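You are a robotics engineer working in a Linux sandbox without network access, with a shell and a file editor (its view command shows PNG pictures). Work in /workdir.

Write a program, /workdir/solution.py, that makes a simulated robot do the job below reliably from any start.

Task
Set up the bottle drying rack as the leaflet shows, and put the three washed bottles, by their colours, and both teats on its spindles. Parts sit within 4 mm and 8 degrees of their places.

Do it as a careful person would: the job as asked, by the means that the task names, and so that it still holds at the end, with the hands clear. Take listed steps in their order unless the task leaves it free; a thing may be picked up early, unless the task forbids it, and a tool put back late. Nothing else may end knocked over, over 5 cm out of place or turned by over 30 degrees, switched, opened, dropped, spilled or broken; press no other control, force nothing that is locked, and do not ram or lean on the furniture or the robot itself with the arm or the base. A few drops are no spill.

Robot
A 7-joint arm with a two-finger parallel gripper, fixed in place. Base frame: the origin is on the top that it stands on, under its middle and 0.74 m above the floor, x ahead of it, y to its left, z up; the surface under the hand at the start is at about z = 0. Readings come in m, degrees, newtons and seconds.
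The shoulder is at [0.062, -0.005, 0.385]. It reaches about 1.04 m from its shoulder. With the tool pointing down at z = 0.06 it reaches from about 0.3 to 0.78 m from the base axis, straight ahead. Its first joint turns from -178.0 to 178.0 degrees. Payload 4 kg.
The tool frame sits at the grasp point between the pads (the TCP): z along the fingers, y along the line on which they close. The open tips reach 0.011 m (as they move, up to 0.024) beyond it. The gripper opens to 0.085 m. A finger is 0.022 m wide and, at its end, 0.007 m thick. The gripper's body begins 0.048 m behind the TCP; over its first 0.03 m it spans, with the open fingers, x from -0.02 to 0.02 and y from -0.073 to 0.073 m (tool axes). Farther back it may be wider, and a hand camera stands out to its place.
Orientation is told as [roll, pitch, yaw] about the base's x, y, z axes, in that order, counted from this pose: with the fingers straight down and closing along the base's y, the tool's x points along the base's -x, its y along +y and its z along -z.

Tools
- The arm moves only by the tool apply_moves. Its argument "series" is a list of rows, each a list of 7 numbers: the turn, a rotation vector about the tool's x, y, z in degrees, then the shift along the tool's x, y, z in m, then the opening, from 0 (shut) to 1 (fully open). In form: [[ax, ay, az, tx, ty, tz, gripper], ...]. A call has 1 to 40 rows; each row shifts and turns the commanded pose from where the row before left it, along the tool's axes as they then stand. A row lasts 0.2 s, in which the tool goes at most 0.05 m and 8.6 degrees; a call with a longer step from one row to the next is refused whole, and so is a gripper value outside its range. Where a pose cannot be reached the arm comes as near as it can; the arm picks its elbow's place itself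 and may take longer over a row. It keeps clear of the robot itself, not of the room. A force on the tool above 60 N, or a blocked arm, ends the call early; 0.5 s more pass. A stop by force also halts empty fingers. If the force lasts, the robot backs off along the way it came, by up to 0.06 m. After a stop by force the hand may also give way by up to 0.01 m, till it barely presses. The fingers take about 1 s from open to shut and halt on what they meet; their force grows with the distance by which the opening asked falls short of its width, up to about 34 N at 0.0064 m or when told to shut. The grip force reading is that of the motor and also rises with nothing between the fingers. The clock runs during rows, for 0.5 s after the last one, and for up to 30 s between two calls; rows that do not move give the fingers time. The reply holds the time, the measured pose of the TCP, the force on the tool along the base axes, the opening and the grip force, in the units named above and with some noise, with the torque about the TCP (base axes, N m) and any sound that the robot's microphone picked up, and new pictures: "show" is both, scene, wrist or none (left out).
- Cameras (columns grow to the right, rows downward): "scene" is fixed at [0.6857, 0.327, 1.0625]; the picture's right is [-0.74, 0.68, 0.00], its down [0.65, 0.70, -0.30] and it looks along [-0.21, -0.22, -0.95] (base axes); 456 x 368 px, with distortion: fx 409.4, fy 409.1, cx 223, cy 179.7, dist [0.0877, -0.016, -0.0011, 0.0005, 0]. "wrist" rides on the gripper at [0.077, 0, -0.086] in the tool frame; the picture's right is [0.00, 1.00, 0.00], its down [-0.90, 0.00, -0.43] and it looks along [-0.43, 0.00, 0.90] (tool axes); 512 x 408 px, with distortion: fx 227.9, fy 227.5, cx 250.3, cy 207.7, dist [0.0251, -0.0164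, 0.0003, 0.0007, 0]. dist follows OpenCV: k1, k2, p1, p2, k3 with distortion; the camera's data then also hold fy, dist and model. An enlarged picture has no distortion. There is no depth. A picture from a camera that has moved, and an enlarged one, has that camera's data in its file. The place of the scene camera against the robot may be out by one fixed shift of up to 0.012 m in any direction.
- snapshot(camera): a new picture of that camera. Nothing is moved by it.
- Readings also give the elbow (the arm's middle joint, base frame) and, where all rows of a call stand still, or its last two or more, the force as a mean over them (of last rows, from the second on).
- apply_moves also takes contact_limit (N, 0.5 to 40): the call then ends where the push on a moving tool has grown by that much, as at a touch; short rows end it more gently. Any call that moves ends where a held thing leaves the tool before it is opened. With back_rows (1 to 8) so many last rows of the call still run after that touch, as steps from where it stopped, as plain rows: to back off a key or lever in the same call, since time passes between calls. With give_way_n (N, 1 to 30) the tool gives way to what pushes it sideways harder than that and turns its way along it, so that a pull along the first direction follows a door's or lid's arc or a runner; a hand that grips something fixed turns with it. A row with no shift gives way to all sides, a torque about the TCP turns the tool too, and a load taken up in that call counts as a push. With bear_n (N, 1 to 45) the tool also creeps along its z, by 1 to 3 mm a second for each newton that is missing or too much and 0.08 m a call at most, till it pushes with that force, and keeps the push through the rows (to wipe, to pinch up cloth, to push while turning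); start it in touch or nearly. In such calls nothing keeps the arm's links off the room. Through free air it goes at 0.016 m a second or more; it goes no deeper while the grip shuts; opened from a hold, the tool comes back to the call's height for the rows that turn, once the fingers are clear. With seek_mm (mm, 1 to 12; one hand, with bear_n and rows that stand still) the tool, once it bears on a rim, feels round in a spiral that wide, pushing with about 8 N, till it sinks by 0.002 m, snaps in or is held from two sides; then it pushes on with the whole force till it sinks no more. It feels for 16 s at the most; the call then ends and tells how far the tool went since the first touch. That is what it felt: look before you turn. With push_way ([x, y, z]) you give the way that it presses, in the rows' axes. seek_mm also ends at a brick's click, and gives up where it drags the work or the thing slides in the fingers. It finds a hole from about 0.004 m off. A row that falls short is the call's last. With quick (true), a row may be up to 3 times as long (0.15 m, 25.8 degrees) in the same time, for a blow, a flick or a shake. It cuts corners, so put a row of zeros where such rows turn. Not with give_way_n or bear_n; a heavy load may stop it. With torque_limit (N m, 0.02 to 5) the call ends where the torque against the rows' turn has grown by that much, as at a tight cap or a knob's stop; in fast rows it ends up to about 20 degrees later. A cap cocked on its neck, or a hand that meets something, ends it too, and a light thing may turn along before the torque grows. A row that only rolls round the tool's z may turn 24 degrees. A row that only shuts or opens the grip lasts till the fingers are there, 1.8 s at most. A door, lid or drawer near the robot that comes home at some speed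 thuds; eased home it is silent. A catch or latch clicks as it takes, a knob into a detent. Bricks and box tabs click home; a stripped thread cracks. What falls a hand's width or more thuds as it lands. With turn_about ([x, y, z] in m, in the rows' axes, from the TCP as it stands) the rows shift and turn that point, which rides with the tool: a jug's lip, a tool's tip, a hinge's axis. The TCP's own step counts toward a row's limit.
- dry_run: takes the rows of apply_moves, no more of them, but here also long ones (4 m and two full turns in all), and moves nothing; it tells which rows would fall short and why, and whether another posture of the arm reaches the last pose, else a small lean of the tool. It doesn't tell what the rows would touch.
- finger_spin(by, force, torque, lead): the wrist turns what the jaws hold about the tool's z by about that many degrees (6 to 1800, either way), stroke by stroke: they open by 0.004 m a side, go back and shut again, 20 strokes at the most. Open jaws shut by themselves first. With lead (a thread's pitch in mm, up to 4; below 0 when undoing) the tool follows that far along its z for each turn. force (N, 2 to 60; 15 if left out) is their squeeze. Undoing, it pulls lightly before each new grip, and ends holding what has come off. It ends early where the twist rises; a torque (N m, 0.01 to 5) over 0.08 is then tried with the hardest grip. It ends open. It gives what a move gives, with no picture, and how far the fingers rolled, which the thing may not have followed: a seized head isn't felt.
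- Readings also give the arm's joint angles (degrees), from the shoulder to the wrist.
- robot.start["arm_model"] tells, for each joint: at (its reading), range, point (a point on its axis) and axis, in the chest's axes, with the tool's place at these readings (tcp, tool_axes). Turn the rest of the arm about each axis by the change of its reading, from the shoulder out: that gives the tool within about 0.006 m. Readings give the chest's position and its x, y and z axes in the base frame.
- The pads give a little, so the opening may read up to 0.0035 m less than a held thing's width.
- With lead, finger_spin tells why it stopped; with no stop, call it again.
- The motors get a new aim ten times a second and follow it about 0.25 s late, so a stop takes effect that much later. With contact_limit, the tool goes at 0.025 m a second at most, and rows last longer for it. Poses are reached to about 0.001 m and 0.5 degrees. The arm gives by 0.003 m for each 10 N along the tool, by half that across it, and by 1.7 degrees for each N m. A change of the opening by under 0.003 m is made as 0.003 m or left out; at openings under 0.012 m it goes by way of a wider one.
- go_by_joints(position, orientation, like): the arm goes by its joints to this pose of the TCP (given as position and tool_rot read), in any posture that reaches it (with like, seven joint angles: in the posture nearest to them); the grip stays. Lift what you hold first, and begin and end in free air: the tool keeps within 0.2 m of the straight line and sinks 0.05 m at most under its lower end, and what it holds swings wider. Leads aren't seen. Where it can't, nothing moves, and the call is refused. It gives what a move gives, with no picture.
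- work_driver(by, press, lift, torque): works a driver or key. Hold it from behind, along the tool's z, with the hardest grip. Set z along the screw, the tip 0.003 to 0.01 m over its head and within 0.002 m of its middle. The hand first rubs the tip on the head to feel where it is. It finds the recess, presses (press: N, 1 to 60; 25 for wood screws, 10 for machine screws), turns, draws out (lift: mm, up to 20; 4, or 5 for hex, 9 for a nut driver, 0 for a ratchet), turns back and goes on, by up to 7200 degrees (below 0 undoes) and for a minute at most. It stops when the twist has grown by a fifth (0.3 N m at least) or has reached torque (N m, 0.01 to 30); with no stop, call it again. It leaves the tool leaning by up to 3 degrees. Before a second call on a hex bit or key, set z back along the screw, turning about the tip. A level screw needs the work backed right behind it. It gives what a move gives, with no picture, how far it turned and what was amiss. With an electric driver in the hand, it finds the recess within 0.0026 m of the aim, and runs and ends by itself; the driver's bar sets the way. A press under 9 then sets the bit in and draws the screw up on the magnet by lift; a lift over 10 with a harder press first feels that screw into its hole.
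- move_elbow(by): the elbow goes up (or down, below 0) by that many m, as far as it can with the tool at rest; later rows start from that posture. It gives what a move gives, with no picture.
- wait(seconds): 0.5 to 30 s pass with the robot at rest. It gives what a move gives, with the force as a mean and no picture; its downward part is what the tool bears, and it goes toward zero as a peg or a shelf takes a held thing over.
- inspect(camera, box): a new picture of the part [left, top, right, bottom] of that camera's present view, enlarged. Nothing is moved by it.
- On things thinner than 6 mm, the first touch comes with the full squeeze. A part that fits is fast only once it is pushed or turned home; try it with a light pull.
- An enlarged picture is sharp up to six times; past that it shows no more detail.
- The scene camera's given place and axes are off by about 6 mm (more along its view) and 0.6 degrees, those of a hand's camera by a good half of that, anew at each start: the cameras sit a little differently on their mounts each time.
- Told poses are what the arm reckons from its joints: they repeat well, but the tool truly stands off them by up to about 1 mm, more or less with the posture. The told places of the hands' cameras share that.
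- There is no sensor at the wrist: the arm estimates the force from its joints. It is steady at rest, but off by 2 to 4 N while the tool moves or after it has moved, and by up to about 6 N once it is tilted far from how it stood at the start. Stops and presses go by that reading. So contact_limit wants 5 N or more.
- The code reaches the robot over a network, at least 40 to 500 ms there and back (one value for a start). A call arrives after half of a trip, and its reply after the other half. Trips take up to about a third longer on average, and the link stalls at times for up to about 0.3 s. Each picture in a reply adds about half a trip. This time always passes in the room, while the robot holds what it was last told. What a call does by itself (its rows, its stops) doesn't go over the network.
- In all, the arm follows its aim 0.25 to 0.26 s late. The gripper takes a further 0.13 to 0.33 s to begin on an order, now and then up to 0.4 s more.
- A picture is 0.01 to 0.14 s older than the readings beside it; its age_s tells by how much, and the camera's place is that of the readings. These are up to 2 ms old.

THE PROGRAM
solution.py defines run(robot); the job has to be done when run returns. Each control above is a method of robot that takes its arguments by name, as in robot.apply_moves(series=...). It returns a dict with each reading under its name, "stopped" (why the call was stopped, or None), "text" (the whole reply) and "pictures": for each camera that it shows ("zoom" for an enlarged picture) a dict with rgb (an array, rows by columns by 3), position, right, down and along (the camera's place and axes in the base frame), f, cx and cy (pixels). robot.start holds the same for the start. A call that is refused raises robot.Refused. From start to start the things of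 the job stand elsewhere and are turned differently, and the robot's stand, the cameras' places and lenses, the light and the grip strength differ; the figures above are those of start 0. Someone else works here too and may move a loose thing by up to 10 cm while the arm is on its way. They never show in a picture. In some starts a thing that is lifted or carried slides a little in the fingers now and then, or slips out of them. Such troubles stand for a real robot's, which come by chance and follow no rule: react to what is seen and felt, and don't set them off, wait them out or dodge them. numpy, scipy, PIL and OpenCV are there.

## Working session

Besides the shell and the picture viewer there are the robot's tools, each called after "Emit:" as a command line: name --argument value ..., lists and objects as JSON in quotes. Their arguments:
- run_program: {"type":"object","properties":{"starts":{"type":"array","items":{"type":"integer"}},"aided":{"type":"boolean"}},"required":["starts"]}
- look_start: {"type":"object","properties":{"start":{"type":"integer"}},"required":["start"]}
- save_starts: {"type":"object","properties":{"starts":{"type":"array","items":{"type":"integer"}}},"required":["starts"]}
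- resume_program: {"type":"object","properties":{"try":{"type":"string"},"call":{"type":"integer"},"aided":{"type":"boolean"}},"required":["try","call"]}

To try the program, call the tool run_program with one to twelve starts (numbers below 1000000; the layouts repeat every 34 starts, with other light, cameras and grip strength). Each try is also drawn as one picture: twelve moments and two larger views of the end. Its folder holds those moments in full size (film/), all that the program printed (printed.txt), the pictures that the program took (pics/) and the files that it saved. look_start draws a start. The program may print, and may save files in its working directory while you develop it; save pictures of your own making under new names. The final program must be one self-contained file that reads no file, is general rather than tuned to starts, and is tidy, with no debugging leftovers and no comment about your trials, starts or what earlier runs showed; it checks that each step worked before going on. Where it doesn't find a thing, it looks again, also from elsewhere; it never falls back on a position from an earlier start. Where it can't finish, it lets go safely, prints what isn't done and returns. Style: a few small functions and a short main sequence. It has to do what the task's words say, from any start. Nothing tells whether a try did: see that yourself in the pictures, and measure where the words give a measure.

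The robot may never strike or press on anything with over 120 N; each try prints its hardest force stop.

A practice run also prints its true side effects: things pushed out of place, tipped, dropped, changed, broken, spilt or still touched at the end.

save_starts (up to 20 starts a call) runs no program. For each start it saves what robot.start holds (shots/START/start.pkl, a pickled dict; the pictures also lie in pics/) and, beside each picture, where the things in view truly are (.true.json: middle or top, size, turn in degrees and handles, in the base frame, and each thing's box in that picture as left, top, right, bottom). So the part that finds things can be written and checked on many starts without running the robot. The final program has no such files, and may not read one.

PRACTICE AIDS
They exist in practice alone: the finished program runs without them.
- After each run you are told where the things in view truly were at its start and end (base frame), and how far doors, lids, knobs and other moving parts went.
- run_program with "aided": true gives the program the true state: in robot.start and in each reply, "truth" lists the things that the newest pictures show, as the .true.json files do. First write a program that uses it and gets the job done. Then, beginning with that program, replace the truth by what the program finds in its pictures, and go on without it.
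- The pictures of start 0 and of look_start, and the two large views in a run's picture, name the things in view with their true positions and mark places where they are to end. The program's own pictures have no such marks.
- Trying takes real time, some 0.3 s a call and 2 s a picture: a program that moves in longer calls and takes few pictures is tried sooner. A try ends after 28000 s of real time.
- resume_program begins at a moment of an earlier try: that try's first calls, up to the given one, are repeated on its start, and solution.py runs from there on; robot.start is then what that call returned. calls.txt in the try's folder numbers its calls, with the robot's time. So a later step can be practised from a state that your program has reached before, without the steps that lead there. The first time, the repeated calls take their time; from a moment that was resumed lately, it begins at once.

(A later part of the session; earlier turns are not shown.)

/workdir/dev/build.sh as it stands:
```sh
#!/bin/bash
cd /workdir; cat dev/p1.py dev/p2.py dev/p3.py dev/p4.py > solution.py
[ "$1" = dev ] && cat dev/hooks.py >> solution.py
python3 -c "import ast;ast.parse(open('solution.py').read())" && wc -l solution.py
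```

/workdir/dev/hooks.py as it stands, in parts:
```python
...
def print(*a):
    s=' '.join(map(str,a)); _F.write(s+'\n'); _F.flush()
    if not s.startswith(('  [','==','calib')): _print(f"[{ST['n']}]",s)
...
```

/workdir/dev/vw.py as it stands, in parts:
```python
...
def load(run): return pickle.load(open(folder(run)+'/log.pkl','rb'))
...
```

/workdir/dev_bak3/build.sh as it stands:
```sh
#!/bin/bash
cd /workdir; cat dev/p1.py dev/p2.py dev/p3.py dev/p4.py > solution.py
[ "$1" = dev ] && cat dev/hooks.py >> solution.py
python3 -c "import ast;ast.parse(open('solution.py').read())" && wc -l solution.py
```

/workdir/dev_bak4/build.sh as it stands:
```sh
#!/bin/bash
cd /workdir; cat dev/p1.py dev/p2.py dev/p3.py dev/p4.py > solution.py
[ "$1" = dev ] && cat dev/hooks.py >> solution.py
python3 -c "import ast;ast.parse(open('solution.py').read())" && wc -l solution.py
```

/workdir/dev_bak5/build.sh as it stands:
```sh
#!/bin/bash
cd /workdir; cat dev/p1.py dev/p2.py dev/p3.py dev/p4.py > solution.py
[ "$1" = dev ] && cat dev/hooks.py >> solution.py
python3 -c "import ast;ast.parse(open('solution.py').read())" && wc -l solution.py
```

Emit:
run_program --starts '[3,21,9]' --aided true

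```text
start 3: the program ran to its end; ended at 891 s after 529 calls; force stops 0; side effects: none; picture: runs/035_start3/film.png
truly, at the start (base frame, m): white drip base middle [0.448, -0.356, 0.013], turned -2.0 degrees; green rack grate middle [0.139, -0.36, 0.022], turned 90.0 degrees; tall white spindle middle [0.634, -0.436, 0.051], turned 0.0 degrees; tall white spindle middle [0.634, -0.36, 0.051], turned 0.0 degrees; tall white spindle middle [0.634, -0.284, 0.051], turned 0.0 degrees; short purple spindle middle [0.255, -0.446, 0.028], turned 0.0 degrees; short purple spindle middle [0.255, -0.392, 0.028], turned 0.0 degrees; washed pink bottle middle [0.839, -0.399, 0.054], turned -11.0 degrees; washed blue bottle middle [0.727, -0.284, 0.058], turned 0.0 degrees; washed yellow bottle middle [0.727, -0.436, 0.058], turned 0.0 degrees; washed silicone teat middle [0.255, -0.336, 0.025], turned 0.0 degrees; washed silicone teat middle [0.255, -0.276, 0.025], turned 0.0 degrees; bottle rack leaflet middle [0.542, -0.071, 0.133], turned -2.0 degrees; washed bottle tray middle [0.682, -0.36, 0.007], turned 0.0 degrees
truly, at the end (base frame, m): white drip base middle [0.448, -0.36, 0.013], turned -4.0 degrees; green rack grate middle [0.449, -0.351, 0.031], turned -4.0 degrees; tall white spindle middle [0.377, -0.32, 0.068], turned 25.0 degrees; tall white spindle middle [0.451, -0.324, 0.068], turned 57.0 degrees; tall white spindle middle [0.525, -0.329, 0.068], turned 30.0 degrees; short purple spindle middle [0.509, -0.388, 0.045], turned 12.0 degrees; washed pink bottle middle [0.377, -0.322, 0.083], turned 57.0 degrees; washed blue bottle middle [0.452, -0.326, 0.083], turned -111.0 degrees; washed yellow bottle middle [0.525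, -0.331, 0.083], turned 12.0 degrees; washed silicone teat middle [0.509, -0.389, 0.081], turned -32.0 degrees; washed silicone teat middle [0.384, -0.381, 0.081], turned -69.0 degrees; washed bottle tray middle [0.682, -0.36, 0.007], turned 0.0 degrees; bottle rack leaflet middle [0.542, -0.071, 0.133], turned -2.0 degrees; grate tray middle [0.183, -0.36, 0.007], turned 0.0 degrees
[113] Setback: forced drop of short spindle
[148] t=265.3 STOP stopped in row 11: the arm was blocked (upper arm on something outside); the commanded pose is now the measured one [ 164.6 -544.9  164.6]
[148] Setback: stopped in row 11: the arm was blocked (upper arm on something outside); the commanded pose is now the measured one
[167] t=291.7 STOP stopped in row 11: the arm was blocked (upper arm on something outside); the commanded pose is now the measured one [ 172. -547.  153.]
[167] Setback: stopped in row 11: the arm was blocked (upper arm on something outside); the commanded pose is now the measured one
[186] t=317.2 STOP stopped in row 12: the arm was blocked (upper arm on something outside); the commanded pose is now the measured one [ 180.6 -550.7  112.9]
[186] Setback: stopped in row 12: the arm was blocked (upper arm on something outside); the commanded pose is now the measured one
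[205] t=343.7 STOP stopped in row 13: the arm was blocked (upper arm on something outside); the commanded pose is now the measured one [ 172.7 -553.   137.6]
[205] Setback: stopped in row 13: the arm was blocked (upper arm on something outside); the commanded pose is now the measured one
[322] Setback: forced drop of blue bottle
[429] Setback: forced drop of teat
[529] The rack is set up, with the bottles and teats on it.
[529] elbow minx -101 minz 408 side -179..146
[529] end t 889.9 done 11 jams tall11@71 yellow5@410 teat7@465

start 21: the program ran to its end; ended at 658 s after 404 calls; force stops 0; side effects: none; picture: runs/035_start21/film.png
truly, at the start (base frame, m): white drip base middle [0.509, 0.0, 0.013], turned 135.0 degrees; green rack grate middle [0.722, -0.213, 0.022], turned -135.0 degrees; tall white spindle middle [0.426, 0.191, 0.051], turned 135.0 degrees; tall white spindle middle [0.372, 0.137, 0.051], turned 135.0 degrees; tall white spindle middle [0.318, 0.084, 0.051], turned 135.0 degrees; short purple spindle middle [0.701, -0.07, 0.028], turned 135.0 degrees; short purple spindle middle [0.663, -0.108, 0.028], turned 135.0 degrees; washed pink bottle middle [0.2, 0.257, 0.054], turned -35.0 degrees; washed blue bottle middle [0.252, 0.149, 0.058], turned 135.0 degrees; washed yellow bottle middle [0.32, 0.359, 0.054], turned -135.0 degrees; washed silicone teat middle [0.623, -0.148, 0.025], turned 135.0 degrees; washed silicone teat middle [0.581, -0.19, 0.025], turned 135.0 degrees; bottle rack leaflet middle [0.355, -0.211, 0.133], turned 139.0 degrees; grate tray middle [0.691, -0.181, 0.007], turned 135.0 degrees
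truly, at the end (base frame, m): white drip base middle [0.51, -0.001, 0.013], turned 134.0 degrees; green rack grate middle [0.503, -0.009, 0.031], turned 134.0 degrees; tall white spindle middle [0.484, -0.028, 0.068], turned 149.0 degrees; tall white spindle middle [0.432, 0.025, 0.068], turned 149.0 degrees; tall white spindle middle [0.535, -0.081, 0.068], turned 150.0 degrees; short purple spindle middle [0.483, 0.058, 0.045], turned -152.0 degrees; short purple spindle middle [0.57, -0.03, 0.045], turned -132.0 degrees; washed pink bottle middle [0.535, -0.082, 0.083], turned -93.0 degrees; washed blue bottle middle [0.484, -0.026, 0.083], turned -153.0 degrees; washed yellow bottle middle [0.431, 0.025, 0.083], turned -79.0 degrees; washed silicone teat middle [0.483, 0.058, 0.081], turned -170.0 degrees; washed silicone teat middle [0.57, -0.03, 0.081], turned 172.0 degrees; bottle rack leaflet middle [0.355, -0.211, 0.133], turned 139.0 degrees; washed bottle tray middle [0.338, 0.171, 0.007], turned 135.0 degrees; grate tray middle [0.691, -0.182, 0.007], turned 135.0 degrees
[111] Setback: forced drop of short spindle
[207] Setback: forced drop of blue bottle
[298] Setback: forced drop of teat
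[404] The rack is set up, with the bottles and teats on it.
[404] elbow minx 149 minz 451 side -247..-3
[404] end t 657.5 done 11 jams short9@144 teat6@335 teat7@369

start 9: the program ran to its end; ended at 368 s after 209 calls; force stops 0; side effects: none; picture: runs/035_start9/film.png
truly, at the start (base frame, m): white drip base middle [0.392, -0.277, 0.013], turned 5.0 degrees; green rack grate middle [0.089, -0.31, 0.022], turned 90.0 degrees; tall white spindle middle [0.625, -0.378, 0.051], turned 10.0 degrees; tall white spindle middle [0.612, -0.303, 0.051], turned 10.0 degrees; tall white spindle middle [0.599, -0.228, 0.051], turned 10.0 degrees; short purple spindle middle [0.205, -0.396, 0.028], turned 0.0 degrees; short purple spindle middle [0.205, -0.342, 0.028], turned 0.0 degrees; washed pink bottle middle [0.704, -0.287, 0.058], turned 10.0 degrees; washed blue bottle middle [0.691, -0.212, 0.058], turned 10.0 degrees; washed yellow bottle middle [0.717, -0.362, 0.058], turned 10.0 degrees; washed silicone teat middle [0.205, -0.286, 0.025], turned 0.0 degrees; washed silicone teat middle [0.205, -0.226, 0.025], turned 0.0 degrees; grate tray middle [0.133, -0.31, 0.007], turned 0.0 degrees
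truly, at the end (base frame, m): white drip base middle [0.392, -0.278, 0.013], turned 4.0 degrees; green rack grate middle [0.391, -0.269, 0.031], turned 4.0 degrees; tall white spindle middle [0.315, -0.248, 0.068], turned 29.0 degrees; tall white spindle middle [0.463, -0.237, 0.068], turned 60.0 degrees; tall white spindle middle [0.388, -0.242, 0.068], turned -120.0 degrees; short purple spindle middle [0.331, -0.307, 0.045], turned -55.0 degrees; short purple spindle middle [0.161, -0.126, 0.018], turned -37.0 degrees; washed pink bottle middle [0.704, -0.287, 0.058], turned 10.0 degrees; washed blue bottle middle [0.691, -0.212, 0.058], turned 10.0 degrees; washed yellow bottle middle [0.717, -0.362, 0.058], turned 10.0 degrees; washed silicone teat middle [0.205, -0.286, 0.025], turned 0.0 degrees; washed silicone teat middle [0.205, -0.226, 0.025], turned 0.0 degrees; bottle rack leaflet middle [0.377, 0.028, 0.133], turned 5.0 degrees; grate tray middle [0.133, -0.31, 0.007], turned 0.0 degrees
[108] Setback: forced drop of short spindle
[154] t=307.1 STOP stopped in row 25: the arm was blocked (hand on something outside); the commanded pose is now the measured one [ 188.4 -123.1  144.6]
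[154] Setback: stopped in row 25: the arm was blocked (hand on something outside); the commanded pose is now the measured one
[159] Setback: the arm fell short
[163] Setback: the arm fell short
[167] Setback: the arm fell short
[171] Setback: the arm fell short
[175] Setback: the arm fell short
[179] Setback: the arm fell short
[183] Setback: the arm fell short
[187] Setback: the arm fell short
[191] Setback: the arm fell short
[195] Setback: the arm fell short
[199] Setback: the arm fell short
[203] Setback: the arm fell short
[207] Setback: the arm fell short
[209] Not done: short spindle, pink bottle, blue bottle, yellow bottle, teat, teat
[209] elbow minx 23 minz 358 side -216..314
[209] end t 368.0 done 5 jams
```

```bash
cd /workdir && python3 - <<'E'
import numpy as np
np.set_printoptions(precision=0,suppress=True,linewidth=200)
E=np.load('/workdir/runs/035_start3/elb.npy'); print(E[(E[:,0]>135)&(E[:,0]<235)])
E=np.load('/workdir/runs/035_start9/elb.npy'); print(E[(E[:,0]>135)&(E[:,0]<165)])
E
sed -n '/forced drop of short/,/== tall\|== pink/p' runs/035_start3/dev.txt | cut -c1-170 | head -70
```

```text
[[ 137.  133. -146.  773.   86.  -38. -417.  275.  -61.   22.   48.   97.  -24.   55.   21.]
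 [ 140.  172.   68.  785.   -1.  356.  221.  274.   33.   18.    2.   96.   -1.   52.    1.]
 [ 144.  198. -227.  711.   89.   94. -450.  110.  -57.   39.   32.  102.  -33.   38.   29.]
 [ 147.  197. -226.  712.   88.   93. -450.  111.  -57.   38.   32.  102.  -33.   38.   29.]
 [ 148. -101. -294.  640. -179.   22. -350.    6. -117.   53.  -45.  124.  -25.  -32.   62.]
 [ 149. -101. -293.  641. -178.   21. -351.    6. -118.   53.  -45.  124.  -25.  -31.   62.]
 [ 150. -101. -293.  640. -179.   22. -351.    6. -118.   53.  -45.  124.  -25.  -31.   62.]
 [ 151.  -94. -281.  657. -171.   21. -351.   21. -118.   50.  -45.  124.  -27.  -29.   61.]
 [ 152.  -94. -281.  657. -171.   22. -350.   21. -117.   50.  -45.  124.  -27.  -29.   61.]
 [ 153.  286. -176.  693.   20.  393. -352.  107.  -37.   43.    9.   87.   -7.   50.   51.]
 [ 163.  186. -234.  711.   74.   99. -461.  111.  -60.   39.   27.  100.  -29.   38.   25.]
 [ 166.  186. -234.  711.   74.  100. -461.  111.  -60.   39.   27.  100.  -29.   38.   25.]
 [ 167.  -73. -305.  643. -158.   29. -349.   -8. -112.   53.  -38.  124.  -17.  -32.   51.]
 [ 168.  -73. -305.  643. -158.   29. -349.   -8. -112.   53.  -38.  124.  -17.  -32.   51.]
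 [ 169.  -73. -305.  643. -158.   29. -350.   -8. -112.   53.  -38.  124.  -17.  -33.   51.]
 [ 170.  -64. -283.  670. -147.   29. -348.   19. -112.   48.  -38.  124.  -19.  -28.   50.]
 [ 171.  -64. -283.  670. -147.   29. -349.   19. -112.   48.  -38.  124.  -19.  -28.   50.]
 [ 172.  270. -192.  695.   -3.  390. -350.  108.  -41.   42.    1.   88.   -1.   50.   46.]
 [ 182.  163. -236.  718.   51.   99. -459.  111.  -65.   38.   19.  100.  -21.   36.   18.]
 [ 185.  163. -237.  717.   51.   99. -459.  111.  -65.   38.   19.  100.  -21.   36.   18.]
 [ 186.  -50. -333.  618. -138.   31. -358.  -47. -107.   57.  -31.  122.   -6.  -34.   41.]
 [ 187.  -47. -330.  622. -136.   32. -358.  -43. -107.   56.  -31.  122.   -6.  -34.   40.]
 [ 188.  -48. -330.  622. -137.   32. -359.  -43. -107.   56.  -31.  122.   -6.  -34.   40.]
 [ 189.  -39. -286.  677. -122.   30. -358.   15. -108.   46.  -32.  123.   -8.  -25.   38.]
 [ 190.  -39. -286.  677. -122.   30. -358.   15. -108.   46.  -32.  123.   -8.  -25.   38.]
 [ 191.  251. -217.  691.  -34.  392. -353.  107.  -48.   43.   -9.   87.    8.   50.   39.]
 [ 201.  137. -242.  721.   24.   99. -458.  110.  -71.   37.   10.  100.  -12.   34.   10.]
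 [ 204.  138. -241.  720.   25.  100. -459.  110.  -71.   37.   11.  100.  -12.   34.   10.]
 [ 205.  -28. -332.  629. -102.   14. -332.  -54. -104.   55.  -22.  127.   10.  -46.   24.]
 [ 206.  -28. -332.  629. -102.   14. -332.  -54. -104.   55.  -22.  127.   10.  -46.   24.]
 [ 207.  -28. -332.  629. -102.   14. -332.  -54. -104.   55.  -22.  127.   10.  -46.   24.]
 [ 208.  -24. -298.  670.  -97.   14. -332.  -11. -105.   48.  -23.  128.    9.  -40.   22.]
 [ 209.  -24. -298.  670.  -97.   15. -332.  -11. -105.   48.  -23.  128.    9.  -40.   22.]
 [ 210.  215. -257.  679.  -87.  390. -351.  108.  -58.   46.  -27.   87.   24.   53.   26.]
 [ 220.   88. -253.  720.  -25.   98. -461.  111.  -82.   37.   -6.   99.    6.   34.   -5.]
 [ 223.   89. -253.  720.  -25.   98. -460.  110.  -82.   37.   -6.   99.    6.   34.   -5.]
 [ 224.   40. -352.  614.  -47.   27. -357.  -82.  -92.   57.   -9.  122.   15.  -38.   10.]
 [ 226.   36. -360.  602.  -47.   23. -352.  -93.  -93.   59.   -9.  122.   16.  -42.   10.]
 [ 227.   39. -384.  557.  -45.   22. -353. -138.  -92.   66.   -8.  120.   16.  -47.   11.]
 [ 228.   39. -383.  557.  -45.   22. -353. -138.  -92.   66.   -7.  120.   16.  -47.   12.]
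 [ 229.  317. -329.  436.  -12.  446. -539.  -87.  -51.   83.   -3.   33.  -39.   80.  -62.]
 [ 230.  319. -331.  408.  -11.  447. -540. -117.  -51.   87.   -3.   30.  -39.   80.  -62.]
 [ 231.  319. -331.  410.  -12.  447. -539. -117.  -51.   87.   -3.   30.  -39.   79.  -62.]
 [ 232.  314. -326.  463.  -12.  447. -539.  -49.  -51.   79.   -3.   35.  -39.   81.  -64.]
 [ 233.  388. -183.  574.   20.  575. -362.  115.  -28.   63.   13.   41.  -12.   77.  -59.]]
[[ 137.  231. -228.  694.  -24.  271. -304.   22.  -52.   43.   -5.  114.   10.   23.  -87.]
 [ 140.  238. -238.  683.  -25.  273. -307.    6.  -52.   45.   -5.  114.   10.   22.  -88.]
 [ 141.  238. -238.  683.  -25.  272. -306.    7.  -52.   45.   -5.  114.   10.   22.  -88.]
 [ 142.  248. -246.  670.  -22.  272. -307.  -11.  -52.   47.   -4.  114.   10.   19.  -88.]
 [ 143.  248. -246.  670.  -23.  272. -307.  -11.  -52.   47.   -4.  114.   10.   19.  -88.]
 [ 144.  214. -212.  714.  -25.  271. -306.   53.  -53.   39.   -6.  113.    8.   28.  -86.]
 [ 147.  313. -190.  662.  105.  229. -345.    4.  -36.   48.   30.  114.  -16.   75. -160.]
 [ 150.  163.  -79.  785.   24.  164. -183.  110.  -35.   18.   16.  141.  -23.   13.   23.]
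 [ 153.  162.  -79.  785.   23.  164. -183.  110.  -35.   18.   16.  141.  -23.   13.   24.]
 [ 154.  227.  386.  359.  314.  247.   82.  -40. -115.  -93.  -96.  140.  -56.   56.  -60.]
 [ 155.  226.  386.  358.  313.  247.   83.  -41. -115.  -93.  -96.  140.  -56.   56.  -60.]
 [ 156.  226.  386.  358.  313.  247.   83.  -41. -115.  -93.  -96.  140.  -56.   56.  -60.]
 [ 157.  227.  386.  389.  312.  246.   83.   -5. -115.  -88.  -89.  140.  -48.   56.  -58.]
 [ 158.  227.  386.  389.  313.  246.   83.   -6. -115.  -89.  -89.  141.  -48.   56.  -58.]
 [ 159.  135.  304.  666.  281.  178.   39.  149. -106.  -47.  -69.  145.  -22.   32.  -43.]
 [ 160.  135.  305.  665.  282.  178.   39.  149. -106.  -47.  -69.  145.  -22.   32.  -43.]
 [ 161.  135.  305.  665.  282.  178.   39.  149. -106.  -47.  -69.  145.  -22.   32.  -43.]
 [ 162.  135.  305.  665.  282.  178.   39.  149. -106.  -47.  -69.  145.  -22.   32.  -43.]
 [ 163.   95.  231.  735.  221.  177.   32.  153. -101.  -33.  -77.  145.    7.   28.  -76.]
 [ 164.   95.  232.  735.  222.  177.   33.  153. -101.  -33.  -77.  145.    7.   28.  -76.]]
Setback: forced drop of short spindle
  [114] grip 0.0 28.2
  [115] grip 13.9 0.1
  [116] grip 85.2 0.0
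  [118] measure_rack  drip base     sup 1.00 moved [-0.7  1.3  0. ] err [ 2.  -1.6 -0.4] lean 0.2/0 yaw -0.1
  [119] measure_rack  drip base     sup 1.00 moved [ 0. -0.  0.] err [ 2.  -1.6 -0.5] lean 0.1/0 yaw -0.1
  [120] measure_seated grate         sup 0.96 moved [ 0.9 -1.5  0. ] err [ 1.4 -2.   0. ] lean 0.3/0 yaw -0.1
  [121] measure_rack  grate         sup 0.92 moved [ 0.9 -1.5  0. ] err [ 1.4 -2.1  0. ] lean 0.1/0 yaw -0.2
  [122] measure_seated tall spindle  sup 0.95 moved [ 0.2  0.7 -0. ] err [ 1.9 -1.6 -0.2] lean 0.9/0
  [123] measure_rack  grate         sup 0.94 moved [0.  0.1 0.1] err [ 1.4 -2.1  0.1] lean 0.1/0 yaw -0.2
  [124] measure_seated tall spindle  sup 0.97 moved [-0.1  0.8  0.1] err [ 2.1 -1.6  0.1] lean 0.5/0
  [125] measure_rack  grate         sup 0.94 moved [-0.  -0.   0.1] err [ 1.4 -2.1  0.1] lean 0.1/0 yaw -0.1
  [126] measure_seated tall spindle  sup 1.00 moved [-0.2 -0.   0.5] err [ 1.5 -1.2  0.6] lean 0.1/0
== short spindle t=215.7 call 126
  [143] note_fallen   short spindle sup 0.86 moved [-0.3 -0.  -1.5] err [-5.   6.3  3.3] lean 81.1/85
  [146] measure_loose short spindle sup 0.99 moved [ 6.7 -8.7 -3.8] err [ 1.3 -2.3 -2.4] lean 89.3/85
  [147] grip 52.4 0.1
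t=265.3 STOP stopped in row 11: the arm was blocked (upper arm on something outside); the commanded pose is now the measured one [ 164.6 -544.9  164.6]
Setback: stopped in row 11: the arm was blocked (upper arm on something outside); the commanded pose is now the measured one
  [149] grip 52.4 0.1
  [150] grip 66.5 0.0
  [152] grip 85.2 0.2
  [154] measure_rack  drip base     sup 1.00 moved [-1.1  1.7  0.1] err [ 1.7 -1.4 -0.4] lean 0.1/0 yaw -0.1
  [155] measure_rack  drip base     sup 1.00 moved [ 0.  -0.   0.1] err [ 1.7 -1.4 -0.4] lean 0.1/0 yaw -0.1
  [156] measure_seated grate         sup 0.96 moved [ 0.8 -1.4  0.2] err [ 1.1 -1.7  0.2] lean 0.4/0 yaw -0.1
  [157] measure_rack  grate         sup 0.93 moved [ 0.8 -1.4  0.2] err [ 1.1 -1.9  0.2] lean 0.1/0 yaw -0.1
  [158] measure_seated tall spindle  sup 0.96 moved [ 0.1  0.6 -0. ] err [ 1.5 -1.5 -0.2] lean 1.0/0
  [159] measure_rack  grate         sup 0.95 moved [ 0.  -0.   0.2] err [ 1.1 -1.9  0.2] lean 0.1/0 yaw -0.1
  [160] measure_seated tall spindle  sup 0.96 moved [-0.1  0.8  0.2] err [ 1.8 -1.3  0.2] lean 0.5/0
  [161] measure_rack  grate         sup 0.92 moved [-0.  -0.   0.2] err [ 1.1 -1.9  0.2] lean 0.1/0 yaw -0.1
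  [162] measure_seated tall spindle  sup 1.00 moved [-0.2  0.   0.6] err [ 1.2 -0.9  0.7] lean 0.1/0
== short spindle t=274.1 call 162
  [165] measure_loose short spindle sup 1.00 moved [0.  0.3 0.7] err [ 1.4 -2.1 -0.1] lean 85.7/85
  [166] grip 52.4 0.2
t=291.7 STOP stopped in row 11: the arm was blocked (upper arm on something outside); the commanded pose is now the measured one [ 172. -547.  153.]
Setback: stopped in row 11: the arm was blocked (upper arm on something outside); the commanded pose is now the measured one
  [168] grip 52.4 0.0
  [169] grip 66.5 0.0
  [171] grip 85.2 0.0
  [173] measure_rack  drip base     sup 1.00 moved [-1.1  1.4  0.1] err [ 1.5 -1.5 -0.4] lean 0.1/0 yaw -0.1
  [174] measure_rack  drip base     sup 1.00 moved [0.1 0.1 0.1] err [ 1.6 -1.4 -0.4] lean 0.1/0 yaw -0.1
  [175] measure_seated grate         sup 0.95 moved [ 0.8 -1.5  0.2] err [ 1.  -1.8  0.2] lean 0.4/0 yaw -0.1
  [176] measure_rack  grate         sup 0.92 moved [ 0.8 -1.5  0.2] err [ 0.9 -1.9  0.2] lean 0.1/0 yaw -0.1
  [177] measure_seated tall spindle  sup 0.94 moved [0.2 0.7 0.2] err [ 1.4 -1.4  0.1] lean 0.8/0
  [178] measure_rack  grate         sup 0.93 moved [ 0.  -0.   0.2] err [ 1.  -2.   0.2] lean 0.1/0 yaw -0.1
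  [179] measure_seated tall spindle  sup 0.99 moved [-0.1  0.8  0.2] err [ 1.7 -1.4  0.2] lean 0.5/0
  [180] measure_rack  grate         sup 0.92 moved [ 0.  -0.   0.3] err [ 1.  -2.   0.3] lean 0.1/0 yaw -0.2
  [181] measure_seated tall spindle  sup 1.00 moved [-0.3  0.1  0.6] err [ 1.  -1.   0.7] lean 0.1/0
== short spindle t=300.5 call 181
  [184] measure_loose short spindle sup 1.00 moved [-0.2 -0.  -0. ] err [ 1.2 -2.1 -0.3] lean 86.1/85
  [185] grip 52.4 0.1
t=317.2 STOP stopped in row 12: the arm was blocked (upper arm on something outside); the commanded pose is now the measured one [ 180.6 -550.7  112.9]
Setback: stopped in row 12: the arm was blocked (upper arm on something outside); the commanded pose is now the measured one
  [187] grip 52.4 0.1
  [188] grip 66.5 0.0
  [190] grip 85.2 0.0
  [192] measure_rack  drip base     sup 1.00 moved [-0.8  1.1  0.3] err [ 1.7 -1.8 -0.2] lean 0.1/0 yaw -0.1
  [193] measure_rack  drip base     sup 1.00 moved [-0.2  0.   0.3] err [ 1.4 -1.8 -0.2] lean 0.1/0 yaw -0.1
  [194] measure_seated grate         sup 0.96 moved [ 0.8 -1.2  0.2] err [ 0.9 -2.   0.2] lean 0.4/0 yaw -0.1
  [195] measure_rack  grate         sup 0.93 moved [ 0.8 -1.3  0.2] err [ 0.8 -2.2  0.2] lean 0.0/0 yaw -0.1
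  [196] measure_seated tall spindle  sup 0.95 moved [0.2 0.7 0. ] err [ 1.4 -1.8 -0. ] lean 1.0/0
  [197] measure_rack  grate         sup 0.93 moved [ 0.1 -0.   0.3] err [ 0.9 -2.2  0.3] lean 0.0/0 yaw -0.2
  [198] measure_seated tall spindle  sup 0.97 moved [-0.1  0.9  0.3] err [ 1.6 -1.6  0.3] lean 0.5/0
  [199] measure_rack  grate         sup 0.92 moved [ 0.  -0.   0.3] err [ 0.9 -2.2  0.3] lean 0.0/0 yaw -0.2
  [200] measure_seated tall spindle  sup 1.00 moved [-0.3  0.   0.7] err [ 1.  -1.2  0.7] lean 0.1/0
== short spindle t=326.3 call 200
  [203] measure_loose short spindle sup 1.00 moved [-0.3  0.1 -0. ] err [ 0.9 -2.  -0.2] lean 85.7/85
  [204] grip 52.4 0.1
t=343.7 STOP stopped in row 13: the arm was blocked (upper arm on something outside); the commanded pose is now the measured one [ 172.7 -553.   137.6]
Setback: stopped in row 13: the arm was blocked (upper arm on something outside); the commanded pose is now the measured one
```

View /workdir/runs/035_start9/film.png

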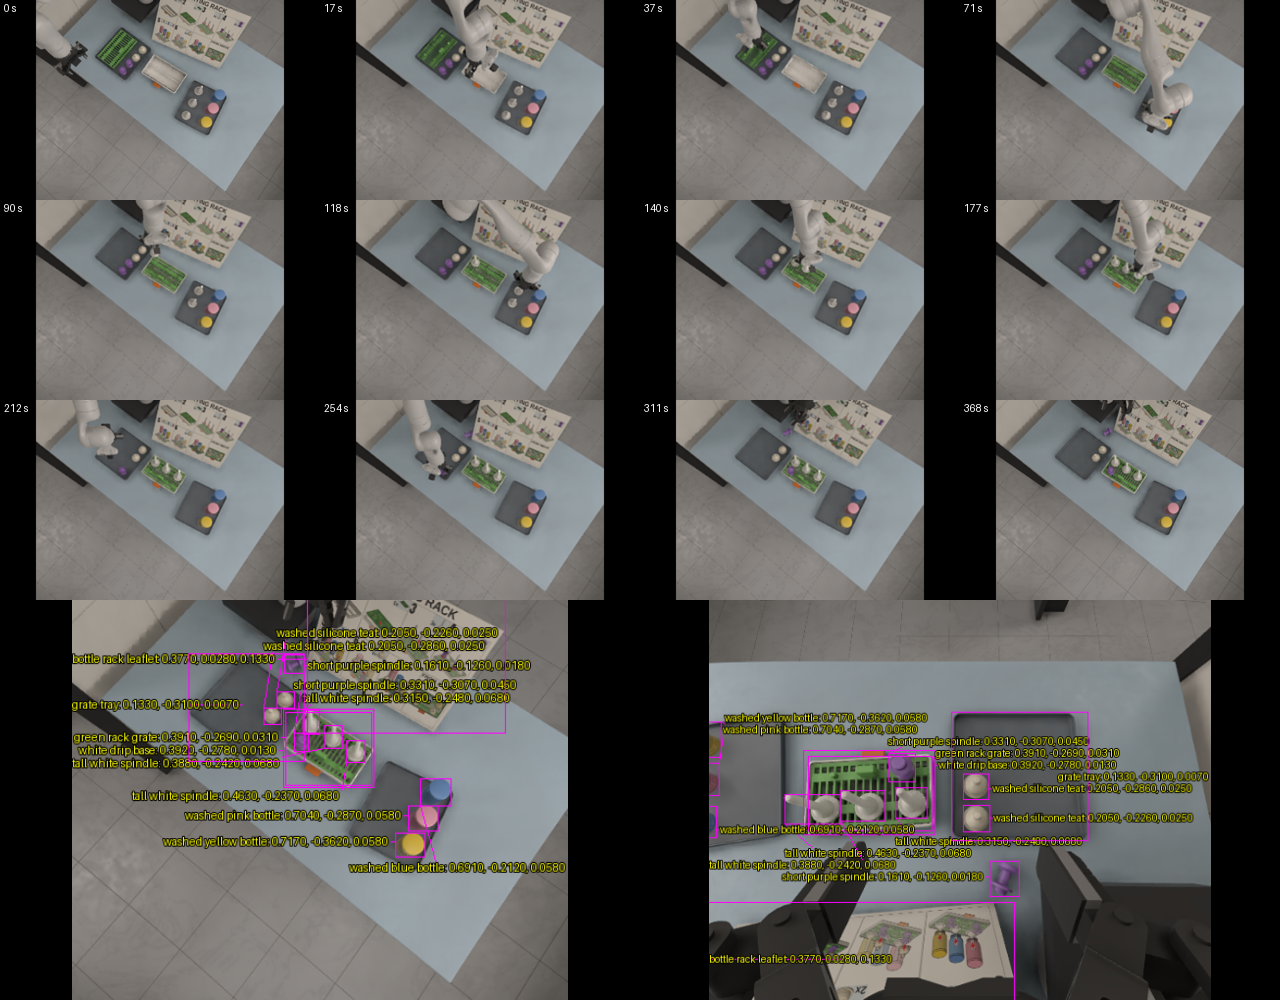

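```bash
cd /workdir && cp -r dev dev_bak6 && bash dev/build.sh dev
```

```text
1222 solution.py
```

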